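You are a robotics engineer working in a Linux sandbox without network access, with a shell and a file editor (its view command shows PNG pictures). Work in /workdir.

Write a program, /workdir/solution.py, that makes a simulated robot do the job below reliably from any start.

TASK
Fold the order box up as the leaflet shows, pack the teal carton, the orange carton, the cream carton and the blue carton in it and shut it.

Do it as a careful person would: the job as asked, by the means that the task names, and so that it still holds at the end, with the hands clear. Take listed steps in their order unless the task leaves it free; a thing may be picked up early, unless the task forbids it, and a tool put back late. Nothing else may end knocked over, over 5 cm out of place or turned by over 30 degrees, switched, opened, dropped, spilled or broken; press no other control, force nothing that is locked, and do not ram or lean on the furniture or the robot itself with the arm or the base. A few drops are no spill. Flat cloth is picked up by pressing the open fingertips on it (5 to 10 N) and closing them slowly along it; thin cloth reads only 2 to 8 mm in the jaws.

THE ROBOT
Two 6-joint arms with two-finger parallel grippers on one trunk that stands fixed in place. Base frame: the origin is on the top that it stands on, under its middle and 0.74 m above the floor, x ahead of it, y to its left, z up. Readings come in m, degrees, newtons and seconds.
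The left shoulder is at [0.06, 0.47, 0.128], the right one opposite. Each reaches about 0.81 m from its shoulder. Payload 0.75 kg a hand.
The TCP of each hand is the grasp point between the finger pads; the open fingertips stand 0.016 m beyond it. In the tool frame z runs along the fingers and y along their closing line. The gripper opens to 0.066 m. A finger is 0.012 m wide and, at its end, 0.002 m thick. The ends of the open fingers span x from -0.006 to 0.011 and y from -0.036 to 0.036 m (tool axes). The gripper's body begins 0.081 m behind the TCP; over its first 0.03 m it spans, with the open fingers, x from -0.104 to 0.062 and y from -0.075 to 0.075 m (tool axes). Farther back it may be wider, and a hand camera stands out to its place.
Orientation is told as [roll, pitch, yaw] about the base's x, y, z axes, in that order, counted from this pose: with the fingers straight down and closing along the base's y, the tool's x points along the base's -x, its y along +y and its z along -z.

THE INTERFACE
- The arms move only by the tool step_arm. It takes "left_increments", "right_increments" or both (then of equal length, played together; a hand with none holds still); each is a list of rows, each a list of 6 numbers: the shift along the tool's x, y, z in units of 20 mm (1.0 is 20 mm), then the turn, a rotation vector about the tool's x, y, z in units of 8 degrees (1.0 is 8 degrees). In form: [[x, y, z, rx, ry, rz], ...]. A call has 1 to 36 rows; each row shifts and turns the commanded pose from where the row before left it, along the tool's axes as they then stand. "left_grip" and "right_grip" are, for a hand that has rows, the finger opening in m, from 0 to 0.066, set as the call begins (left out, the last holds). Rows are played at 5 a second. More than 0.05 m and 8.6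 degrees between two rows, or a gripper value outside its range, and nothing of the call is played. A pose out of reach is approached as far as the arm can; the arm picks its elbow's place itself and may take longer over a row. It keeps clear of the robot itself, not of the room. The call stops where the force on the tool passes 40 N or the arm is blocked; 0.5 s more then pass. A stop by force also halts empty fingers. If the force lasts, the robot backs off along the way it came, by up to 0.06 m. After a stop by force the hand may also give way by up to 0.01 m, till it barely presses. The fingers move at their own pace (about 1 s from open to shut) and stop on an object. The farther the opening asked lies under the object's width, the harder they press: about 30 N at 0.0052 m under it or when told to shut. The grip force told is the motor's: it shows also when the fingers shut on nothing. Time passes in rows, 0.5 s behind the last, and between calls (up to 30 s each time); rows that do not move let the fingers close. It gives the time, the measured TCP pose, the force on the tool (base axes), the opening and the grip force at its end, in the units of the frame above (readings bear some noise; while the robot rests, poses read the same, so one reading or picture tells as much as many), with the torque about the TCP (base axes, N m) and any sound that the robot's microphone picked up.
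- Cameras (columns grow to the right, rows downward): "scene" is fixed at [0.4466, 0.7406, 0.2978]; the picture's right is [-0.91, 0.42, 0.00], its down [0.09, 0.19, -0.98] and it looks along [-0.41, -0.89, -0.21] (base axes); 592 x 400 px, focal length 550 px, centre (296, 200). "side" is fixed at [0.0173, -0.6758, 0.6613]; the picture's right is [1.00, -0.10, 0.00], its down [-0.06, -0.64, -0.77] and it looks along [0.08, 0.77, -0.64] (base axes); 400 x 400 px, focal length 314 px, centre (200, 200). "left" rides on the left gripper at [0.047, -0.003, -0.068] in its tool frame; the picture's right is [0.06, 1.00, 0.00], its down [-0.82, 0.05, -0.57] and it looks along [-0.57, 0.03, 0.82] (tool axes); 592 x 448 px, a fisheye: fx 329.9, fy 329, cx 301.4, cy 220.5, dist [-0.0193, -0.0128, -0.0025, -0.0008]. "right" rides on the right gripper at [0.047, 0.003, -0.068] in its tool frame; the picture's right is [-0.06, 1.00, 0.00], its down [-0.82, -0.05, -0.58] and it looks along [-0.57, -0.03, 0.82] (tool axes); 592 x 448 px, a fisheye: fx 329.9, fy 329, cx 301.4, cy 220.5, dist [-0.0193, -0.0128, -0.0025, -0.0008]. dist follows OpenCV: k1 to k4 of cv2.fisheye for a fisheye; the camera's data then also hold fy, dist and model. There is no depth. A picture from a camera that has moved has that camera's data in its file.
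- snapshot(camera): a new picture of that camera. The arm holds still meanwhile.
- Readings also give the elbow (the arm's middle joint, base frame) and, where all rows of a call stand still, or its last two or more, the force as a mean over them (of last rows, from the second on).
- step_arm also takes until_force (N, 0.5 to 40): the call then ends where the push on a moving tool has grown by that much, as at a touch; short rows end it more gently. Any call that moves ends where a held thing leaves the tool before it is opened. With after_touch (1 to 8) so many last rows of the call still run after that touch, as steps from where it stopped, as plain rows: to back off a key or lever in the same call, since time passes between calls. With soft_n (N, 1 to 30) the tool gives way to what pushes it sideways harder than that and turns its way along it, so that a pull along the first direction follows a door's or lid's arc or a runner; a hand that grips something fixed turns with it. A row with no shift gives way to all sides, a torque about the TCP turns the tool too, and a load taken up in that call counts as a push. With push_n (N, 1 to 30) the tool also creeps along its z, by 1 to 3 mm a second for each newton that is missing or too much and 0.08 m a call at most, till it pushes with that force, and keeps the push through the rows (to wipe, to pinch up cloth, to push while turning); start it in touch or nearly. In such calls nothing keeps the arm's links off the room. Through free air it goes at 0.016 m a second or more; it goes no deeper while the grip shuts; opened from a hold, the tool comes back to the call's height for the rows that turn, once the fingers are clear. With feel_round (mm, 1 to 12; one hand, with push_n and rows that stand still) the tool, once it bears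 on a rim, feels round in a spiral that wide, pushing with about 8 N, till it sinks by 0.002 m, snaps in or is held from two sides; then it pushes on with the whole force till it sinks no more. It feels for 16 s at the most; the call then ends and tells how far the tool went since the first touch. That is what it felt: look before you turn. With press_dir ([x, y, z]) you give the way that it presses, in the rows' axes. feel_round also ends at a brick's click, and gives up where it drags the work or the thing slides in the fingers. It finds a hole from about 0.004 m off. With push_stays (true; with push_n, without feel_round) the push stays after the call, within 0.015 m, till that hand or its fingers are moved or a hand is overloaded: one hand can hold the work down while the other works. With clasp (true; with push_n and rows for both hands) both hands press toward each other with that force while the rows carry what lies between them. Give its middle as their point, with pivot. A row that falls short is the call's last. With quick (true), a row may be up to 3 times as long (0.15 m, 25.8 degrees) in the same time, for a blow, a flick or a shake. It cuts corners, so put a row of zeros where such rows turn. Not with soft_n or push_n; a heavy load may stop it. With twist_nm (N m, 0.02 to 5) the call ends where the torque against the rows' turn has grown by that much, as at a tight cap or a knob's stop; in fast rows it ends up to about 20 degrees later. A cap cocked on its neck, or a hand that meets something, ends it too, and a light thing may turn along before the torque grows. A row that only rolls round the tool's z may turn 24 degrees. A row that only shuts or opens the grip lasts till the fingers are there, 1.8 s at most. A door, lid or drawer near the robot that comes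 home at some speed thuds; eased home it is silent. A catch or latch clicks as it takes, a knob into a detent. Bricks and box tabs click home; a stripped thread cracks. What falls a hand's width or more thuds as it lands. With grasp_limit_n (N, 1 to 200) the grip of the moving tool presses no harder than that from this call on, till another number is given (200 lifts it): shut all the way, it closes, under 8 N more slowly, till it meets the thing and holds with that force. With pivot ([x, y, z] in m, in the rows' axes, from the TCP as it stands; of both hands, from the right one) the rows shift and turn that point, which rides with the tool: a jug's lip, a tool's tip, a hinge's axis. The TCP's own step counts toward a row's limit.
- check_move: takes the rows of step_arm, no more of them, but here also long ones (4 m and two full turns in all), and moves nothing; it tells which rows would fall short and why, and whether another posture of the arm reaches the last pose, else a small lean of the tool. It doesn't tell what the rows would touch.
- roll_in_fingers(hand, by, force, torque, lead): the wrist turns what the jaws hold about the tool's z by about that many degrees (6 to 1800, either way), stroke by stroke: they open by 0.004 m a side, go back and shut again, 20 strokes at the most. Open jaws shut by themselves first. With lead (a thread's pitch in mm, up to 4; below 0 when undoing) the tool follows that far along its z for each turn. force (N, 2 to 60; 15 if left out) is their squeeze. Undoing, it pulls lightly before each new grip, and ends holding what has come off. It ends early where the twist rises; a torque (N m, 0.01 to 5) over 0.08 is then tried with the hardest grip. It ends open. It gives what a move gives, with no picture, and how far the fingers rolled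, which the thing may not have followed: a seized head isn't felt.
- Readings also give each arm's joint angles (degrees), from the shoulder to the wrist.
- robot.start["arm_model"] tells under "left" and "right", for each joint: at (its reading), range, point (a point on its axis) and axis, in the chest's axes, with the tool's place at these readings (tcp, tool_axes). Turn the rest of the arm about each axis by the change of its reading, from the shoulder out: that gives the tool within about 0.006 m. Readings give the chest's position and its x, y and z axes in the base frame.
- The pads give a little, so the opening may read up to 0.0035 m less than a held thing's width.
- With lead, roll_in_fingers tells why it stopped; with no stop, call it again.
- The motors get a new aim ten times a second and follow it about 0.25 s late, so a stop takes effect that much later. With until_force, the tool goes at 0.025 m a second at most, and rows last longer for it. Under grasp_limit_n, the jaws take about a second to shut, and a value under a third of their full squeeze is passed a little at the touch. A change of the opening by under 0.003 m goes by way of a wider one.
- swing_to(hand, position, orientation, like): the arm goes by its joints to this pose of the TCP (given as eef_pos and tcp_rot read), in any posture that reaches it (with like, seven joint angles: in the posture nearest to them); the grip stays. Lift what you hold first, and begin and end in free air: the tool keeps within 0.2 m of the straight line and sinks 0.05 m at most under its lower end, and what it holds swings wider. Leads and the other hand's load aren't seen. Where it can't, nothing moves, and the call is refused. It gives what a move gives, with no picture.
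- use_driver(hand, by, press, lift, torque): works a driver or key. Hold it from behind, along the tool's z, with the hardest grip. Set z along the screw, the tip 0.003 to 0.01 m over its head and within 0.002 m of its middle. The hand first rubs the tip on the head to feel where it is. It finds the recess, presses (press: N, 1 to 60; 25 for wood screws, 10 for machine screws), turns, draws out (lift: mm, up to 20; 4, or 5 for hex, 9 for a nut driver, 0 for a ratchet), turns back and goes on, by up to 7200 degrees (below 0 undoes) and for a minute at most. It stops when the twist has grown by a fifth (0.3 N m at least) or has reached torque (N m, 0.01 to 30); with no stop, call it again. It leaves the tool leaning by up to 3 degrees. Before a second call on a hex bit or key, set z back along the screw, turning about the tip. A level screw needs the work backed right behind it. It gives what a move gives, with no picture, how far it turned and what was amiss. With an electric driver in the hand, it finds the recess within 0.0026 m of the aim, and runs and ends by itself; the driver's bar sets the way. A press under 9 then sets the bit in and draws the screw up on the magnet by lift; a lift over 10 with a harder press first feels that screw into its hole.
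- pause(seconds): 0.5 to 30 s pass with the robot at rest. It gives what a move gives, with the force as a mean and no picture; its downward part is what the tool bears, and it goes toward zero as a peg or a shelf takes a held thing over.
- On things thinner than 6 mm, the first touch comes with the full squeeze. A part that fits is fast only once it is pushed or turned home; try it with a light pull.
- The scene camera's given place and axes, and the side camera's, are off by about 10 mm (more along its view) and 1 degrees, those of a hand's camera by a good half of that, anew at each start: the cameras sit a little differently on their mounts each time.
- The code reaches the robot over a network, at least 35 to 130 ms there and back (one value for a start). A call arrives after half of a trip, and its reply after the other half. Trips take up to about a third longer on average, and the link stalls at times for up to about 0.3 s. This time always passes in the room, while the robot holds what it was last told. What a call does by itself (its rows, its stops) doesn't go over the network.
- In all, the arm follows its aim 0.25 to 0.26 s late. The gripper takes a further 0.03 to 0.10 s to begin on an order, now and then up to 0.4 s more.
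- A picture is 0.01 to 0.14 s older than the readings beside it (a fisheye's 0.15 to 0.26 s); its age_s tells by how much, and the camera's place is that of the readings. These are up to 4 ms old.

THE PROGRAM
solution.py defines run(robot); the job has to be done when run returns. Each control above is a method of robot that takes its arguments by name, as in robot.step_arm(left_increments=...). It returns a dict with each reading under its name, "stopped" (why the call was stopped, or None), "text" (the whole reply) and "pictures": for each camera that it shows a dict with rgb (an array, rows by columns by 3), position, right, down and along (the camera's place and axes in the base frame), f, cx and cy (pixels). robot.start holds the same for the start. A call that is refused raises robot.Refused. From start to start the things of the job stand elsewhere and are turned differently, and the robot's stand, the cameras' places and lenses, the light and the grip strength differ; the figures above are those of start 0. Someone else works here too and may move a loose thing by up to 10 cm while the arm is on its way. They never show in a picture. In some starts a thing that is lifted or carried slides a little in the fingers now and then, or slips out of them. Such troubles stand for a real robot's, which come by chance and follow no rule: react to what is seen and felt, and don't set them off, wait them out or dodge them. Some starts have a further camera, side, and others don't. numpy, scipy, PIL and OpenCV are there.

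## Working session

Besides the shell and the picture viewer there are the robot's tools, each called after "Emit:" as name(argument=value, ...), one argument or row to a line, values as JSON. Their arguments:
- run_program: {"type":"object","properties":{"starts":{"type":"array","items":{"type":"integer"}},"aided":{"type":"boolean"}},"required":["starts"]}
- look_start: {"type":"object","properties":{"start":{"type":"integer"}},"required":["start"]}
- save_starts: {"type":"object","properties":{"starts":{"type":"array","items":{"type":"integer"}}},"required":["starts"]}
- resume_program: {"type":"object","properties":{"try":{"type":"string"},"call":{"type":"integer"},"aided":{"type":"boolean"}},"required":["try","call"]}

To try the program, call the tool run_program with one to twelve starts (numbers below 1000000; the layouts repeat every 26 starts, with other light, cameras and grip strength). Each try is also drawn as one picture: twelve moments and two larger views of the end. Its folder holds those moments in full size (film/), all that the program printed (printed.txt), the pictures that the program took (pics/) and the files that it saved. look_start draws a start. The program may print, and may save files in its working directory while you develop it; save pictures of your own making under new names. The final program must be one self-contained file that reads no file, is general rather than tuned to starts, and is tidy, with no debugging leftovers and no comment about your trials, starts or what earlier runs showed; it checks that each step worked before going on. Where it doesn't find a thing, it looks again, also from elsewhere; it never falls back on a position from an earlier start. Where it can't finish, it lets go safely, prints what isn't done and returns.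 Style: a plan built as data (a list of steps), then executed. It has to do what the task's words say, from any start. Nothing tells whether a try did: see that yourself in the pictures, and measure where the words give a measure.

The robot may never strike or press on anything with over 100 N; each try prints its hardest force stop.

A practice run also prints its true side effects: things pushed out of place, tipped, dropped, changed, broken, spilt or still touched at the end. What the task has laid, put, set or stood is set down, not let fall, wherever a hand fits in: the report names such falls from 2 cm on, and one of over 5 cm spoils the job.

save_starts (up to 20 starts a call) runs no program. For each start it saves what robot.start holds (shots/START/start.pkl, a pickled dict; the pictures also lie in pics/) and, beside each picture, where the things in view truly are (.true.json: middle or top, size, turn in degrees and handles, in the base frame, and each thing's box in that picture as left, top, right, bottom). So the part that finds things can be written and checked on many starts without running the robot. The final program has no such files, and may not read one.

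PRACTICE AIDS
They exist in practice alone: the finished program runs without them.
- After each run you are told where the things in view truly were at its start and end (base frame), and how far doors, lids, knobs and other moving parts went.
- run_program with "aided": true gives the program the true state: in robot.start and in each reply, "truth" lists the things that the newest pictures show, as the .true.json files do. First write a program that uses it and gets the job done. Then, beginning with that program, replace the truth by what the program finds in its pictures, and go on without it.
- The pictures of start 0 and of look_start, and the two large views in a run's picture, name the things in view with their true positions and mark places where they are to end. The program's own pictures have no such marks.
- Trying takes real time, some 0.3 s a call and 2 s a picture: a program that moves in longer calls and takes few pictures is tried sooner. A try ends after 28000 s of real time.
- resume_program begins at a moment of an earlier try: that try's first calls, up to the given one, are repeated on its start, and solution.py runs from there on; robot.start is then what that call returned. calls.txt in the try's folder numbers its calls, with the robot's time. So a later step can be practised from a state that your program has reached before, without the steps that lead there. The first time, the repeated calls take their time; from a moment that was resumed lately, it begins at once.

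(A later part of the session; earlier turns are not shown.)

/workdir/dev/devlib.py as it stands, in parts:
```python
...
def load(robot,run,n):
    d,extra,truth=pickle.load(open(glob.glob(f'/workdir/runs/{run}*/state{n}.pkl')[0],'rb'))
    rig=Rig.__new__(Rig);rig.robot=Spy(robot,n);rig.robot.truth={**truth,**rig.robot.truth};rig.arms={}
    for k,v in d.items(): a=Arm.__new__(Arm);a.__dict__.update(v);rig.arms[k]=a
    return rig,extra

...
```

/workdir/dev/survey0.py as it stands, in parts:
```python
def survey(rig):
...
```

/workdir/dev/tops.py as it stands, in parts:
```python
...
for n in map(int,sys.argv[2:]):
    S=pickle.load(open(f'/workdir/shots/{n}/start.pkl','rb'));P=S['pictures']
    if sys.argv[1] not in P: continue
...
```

View /workdir/tmp/m0.png

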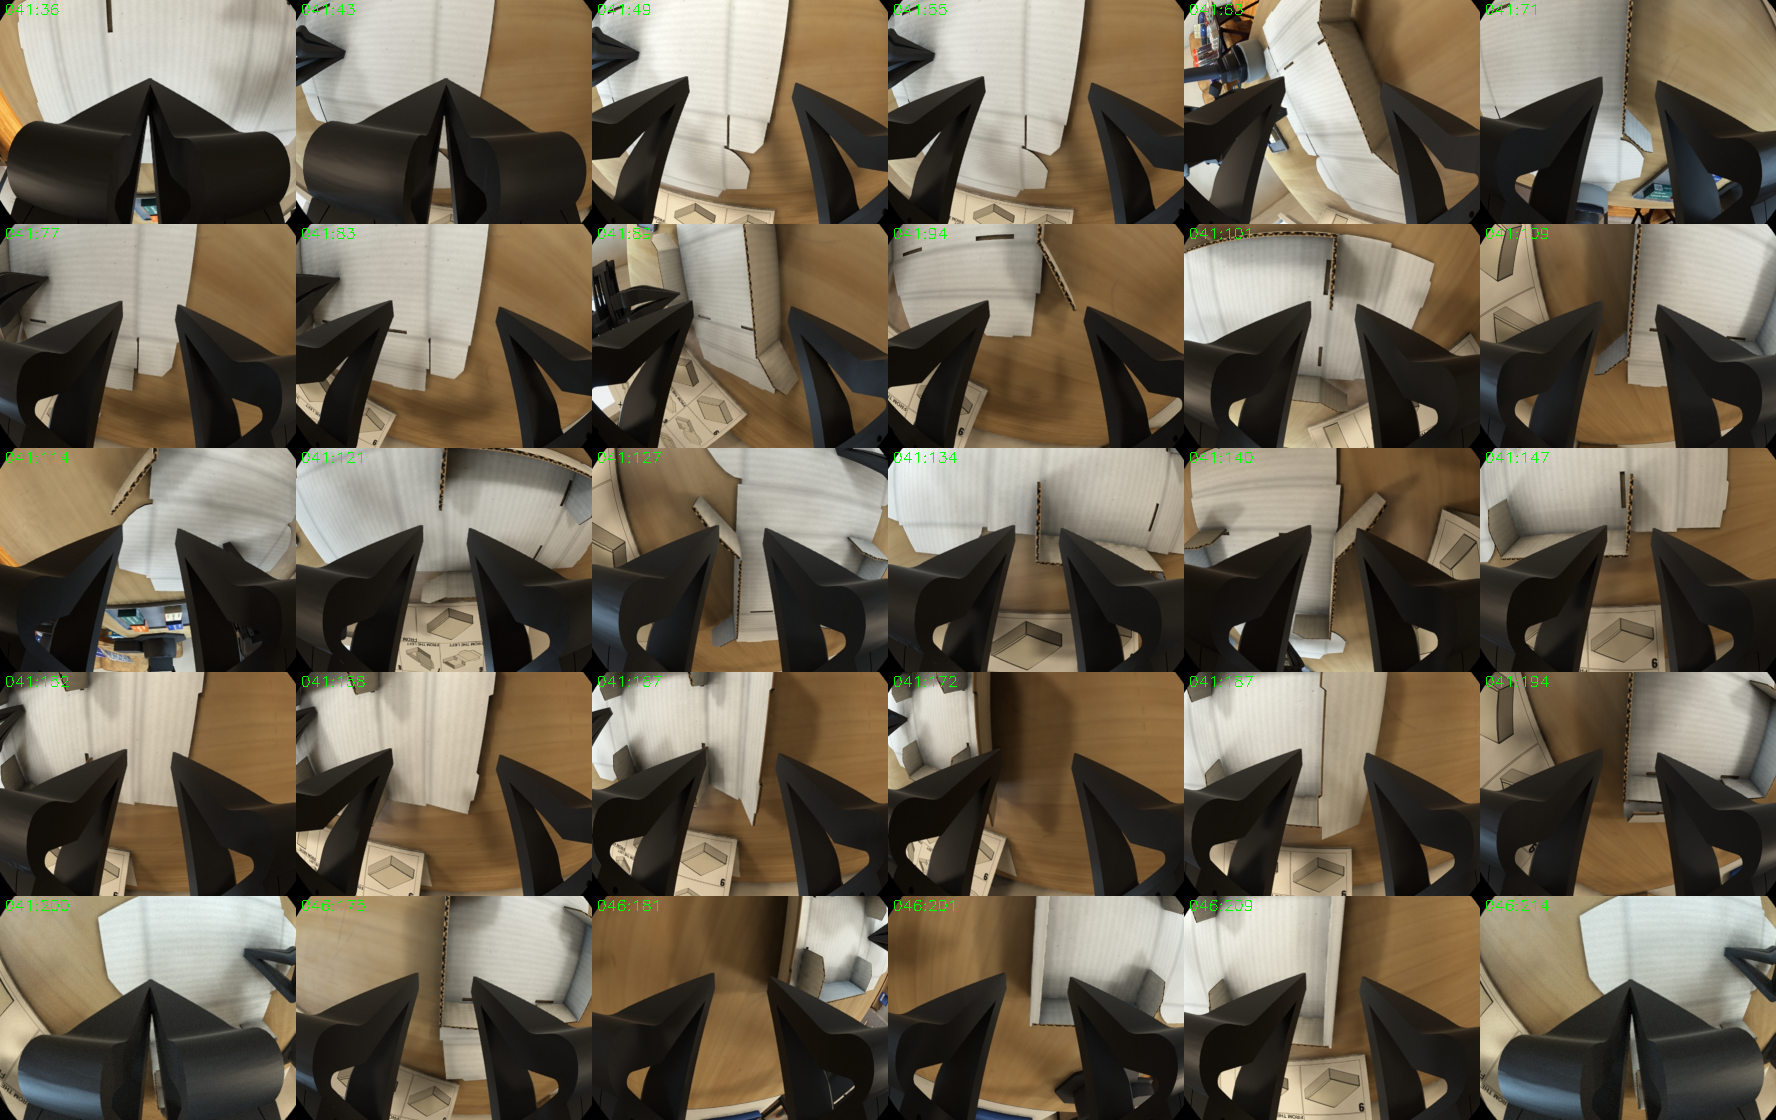

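View /workdir/tmp/m1.png

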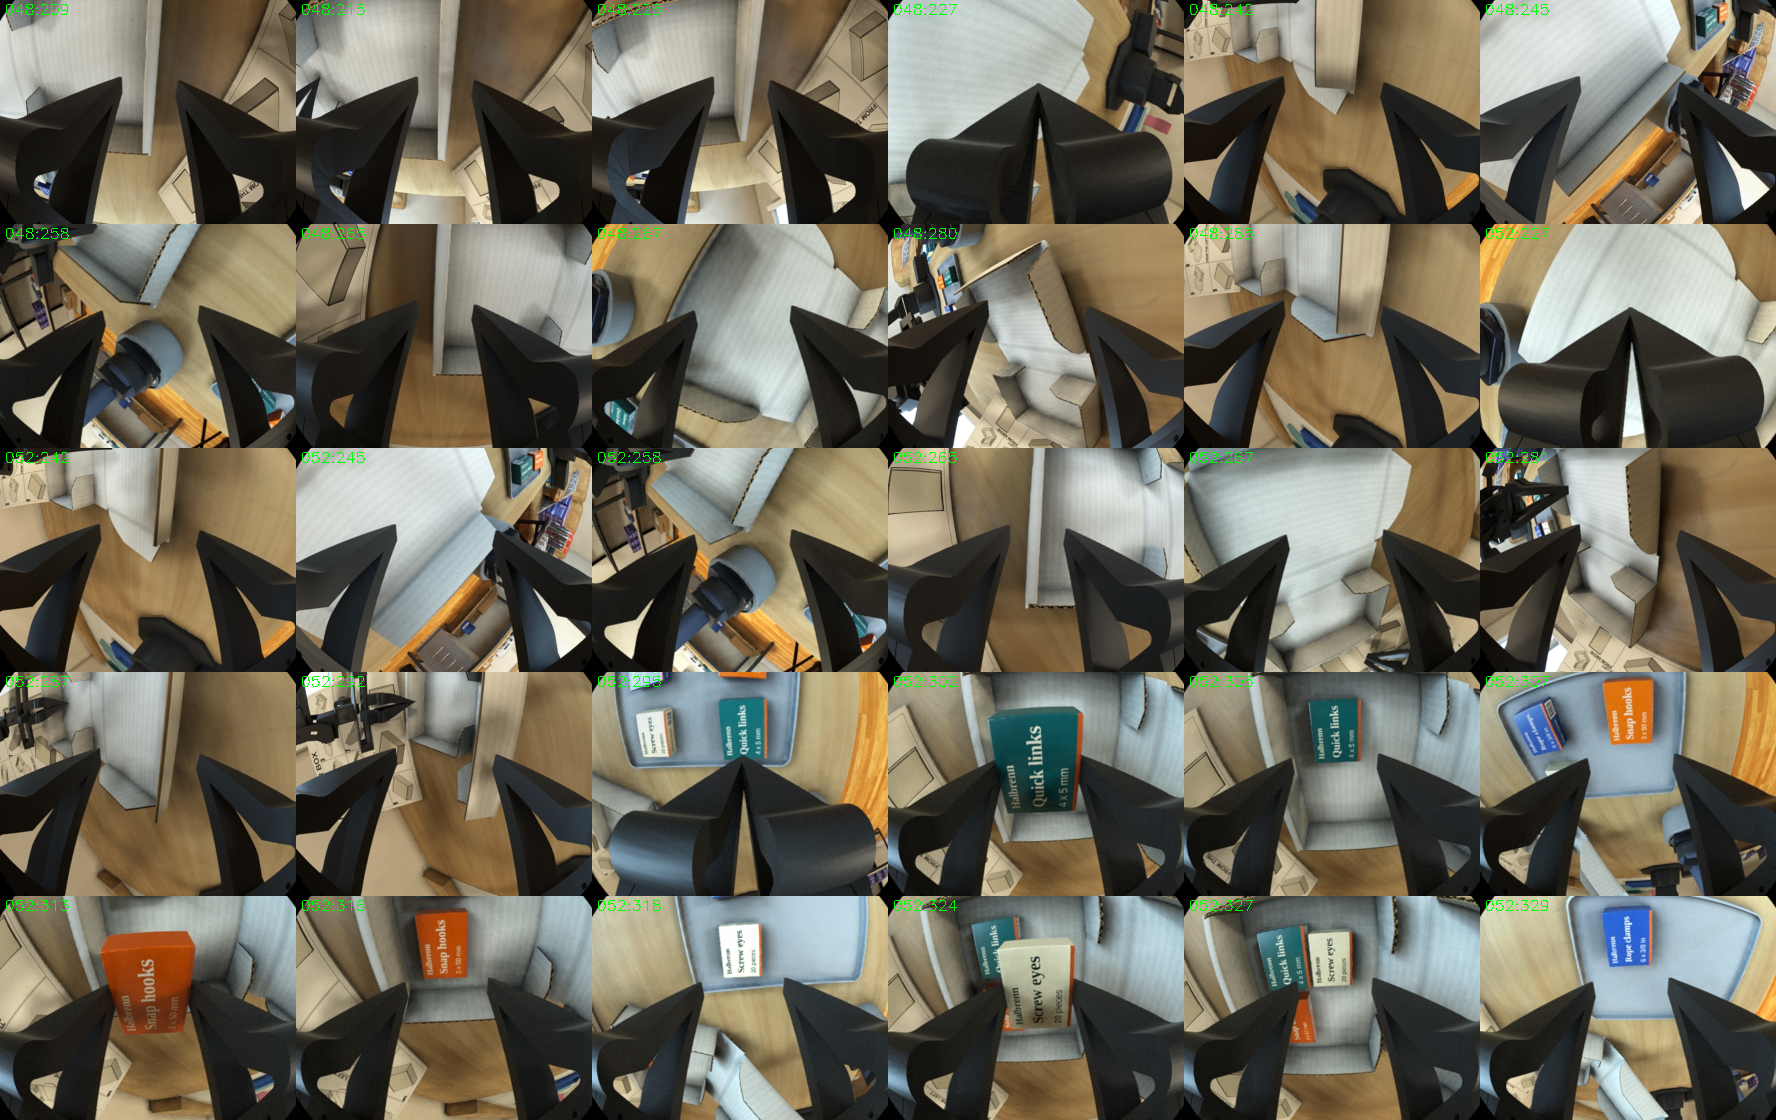

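```bash
cd /workdir; python3 - <<'E'
import pickle,glob,numpy as np,cv2,sys
ims=[]
for n in range(28):
    s=pickle.load(open(f'shots/{n}/start.pkl','rb'));p=s['pictures']['scene']
    im=cv2.resize(np.asarray(p['rgb']),(296,200),interpolation=cv2.INTER_AREA).copy()
    cv2.putText(im,f"{n} {np.round(p['position'],2)}",(4,14),0,.45,(0,255,0),1);ims.append(im)
p=ims;p+=[p[0]*0]*(-len(p)%6)
cv2.imwrite('tmp/m0.png',np.vstack([np.hstack(p[i:i+6]) for i in range(0,len(p),6)])[...,::-1])
sys.path.insert(0,'dev'); import devlib; from devlib import *
ims=[]
for n in (0,2,3,4,6):
    S,arms,box=pickle.load(open(f'runs/047_start{n}/survey.pkl','rb'))
    print([s[0] for s in S])
    for s in S[:2]+S[4:6]+S[-2:]:
        im=cv2.resize(np.asarray(s[1]['rgb']),(296,224),interpolation=cv2.INTER_AREA).copy();cv2.putText(im,f"{n} {s[0]}",(4,14),0,.45,(0,255,0),1);ims.append(im)
p=ims
cv2.imwrite('tmp/m1.png',np.vstack([np.hstack(p[i:i+6]) for i in range(0,len(p),6)])[...,::-1])
E
cat dev/tops.py dev/layouts.py
```

```text
['left', 'right', 'left', 'right', 'left', 'right', 'left', 'right', 'left', 'right', 'left', 'right', 'left', 'right']
['left', 'right', 'left', 'right', 'left', 'right', 'left', 'right', 'left', 'right', 'left', 'right', 'left', 'right']
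['left', 'right', 'left', 'right', 'left', 'right', 'left', 'right', 'left', 'right', 'left', 'right', 'left', 'right']
['left', 'right', 'left', 'right', 'left', 'right', 'left', 'right', 'left', 'right', 'left', 'right', 'left', 'right']
['left', 'right', 'left', 'right', 'left', 'right', 'left', 'right', 'left', 'right', 'left', 'right', 'left', 'right']
import sys,json,glob,pickle; sys.path.insert(0,'/workdir/dev')
from layouts import *
def top(pic,xs,ys):
    G=np.stack([*np.meshgrid(xs,ys,indexing='ij'),np.zeros((len(xs),len(ys)))],-1)-np.array(pic['position'])
    c=G@np.array([pic['right'],pic['down'],pic['along']]).T
    px=(c[...,:2]/np.maximum(c[...,2:],1e-3)*pic['f']+[pic['cx'],pic['cy']]).astype(np.float32)
    return cv2.remap(np.asarray(pic['rgb'])[...,::-1].copy(),px[...,0],px[...,1],cv2.INTER_LINEAR)
xs=np.arange(.7,-.4,-.004);ys=np.arange(.5,-.5,-.004);tiles=[]
for n in map(int,sys.argv[2:]):
    S=pickle.load(open(f'/workdir/shots/{n}/start.pkl','rb'));P=S['pictures']
    if sys.argv[1] not in P: continue
    im=top(P[sys.argv[1]],xs,ys)
    for x in np.arange(-.3,.7,.1): r=int((.7-x)/.004);im[r,::6]=(0,255,255);cv2.putText(im,f'{x:.1f}',(0,r),0,.3,(0,255,255))
    im[::6,125]=(0,255,255)
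    cv2.putText(im,str(n),(200,15),0,.5,(0,255,0));tiles.append(im)
print(len(tiles))
while len(tiles)%6: tiles.append(tiles[0]*0)
cv2.imwrite('/workdir/tmp/a.png',np.vstack([np.hstack(tiles[i:i+6]) for i in range(0,len(tiles),6)]))
import sys,json,glob; sys.path.insert(0,'/workdir/dev')
from devlib import *
def truth(n):
    T={}
    for f in glob.glob(f'/workdir/shots/{n}/pics/*.true.json'):
        d=json.load(open(f))
        for t in (d if isinstance(d,list) else d.get('things',d)): T[t['name']]=t
    if 'picking tray' not in T:
        C=[T[c+' carton'] for c in('teal','orange','cream','blue')];T['picking tray']=dict(centre=np.mean([c['centre'] for c in C],0).tolist(),yaw=C[0]['yaw']-3,size=[.17,.2,.012])
    return T
if __name__=='__main__':
    tiles=[]
    for n in range(26):
        T=truth(n);im=np.full((300,260,3),255,np.uint8)
        px=lambda p:np.round(np.c_[130-np.asarray(p)[:,1]*260,200-np.asarray(p)[:,0]*260]).astype(np.int32)
        b=T['order box'];B=on_table(*b['centre'][:2],b['yaw'])
        for *_,o in PANELS.values(): cv2.polylines(im,[px(B@np.c_[o,o[:,0]*0])],True,(0,0,0))
        s=f"{n} box {b['centre'][:2]} {b['yaw']}"
        for k,t in T.items():
            if k.startswith('order box'): continue
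            if 'size' in t and 'centre' in t:
                P=on_table(*t['centre'][:2],t.get('yaw',0));c=np.array([[-1,-1,0],[1,-1,0],[1,1,0],[-1,1,0]])*np.array(t['size'])/2
                cv2.polylines(im,[px(P@c)],True,(200,0,0))
                if 'carton' not in k: s+=f" | {k} {t['centre'][:2]} {t.get('yaw')}"
        for c,r in(((0,0),.046),((.06,.47),.12),((.06,-.47),.12)): cv2.circle(im,tuple(int(v) for v in px([c])[0]),int(r*260),(0,0,255))
        cv2.putText(im,str(n),(5,15),0,.5,(0,0,0));cv2.rectangle(im,(0,0),(259,299),(200,200,200));tiles.append(im);print(s)
    tiles+=[tiles[0]*0]*2
    cv2.imwrite('/workdir/tmp/a.png',np.vstack([np.hstack(tiles[i:i+7]) for i in range(0,28,7)]))
```

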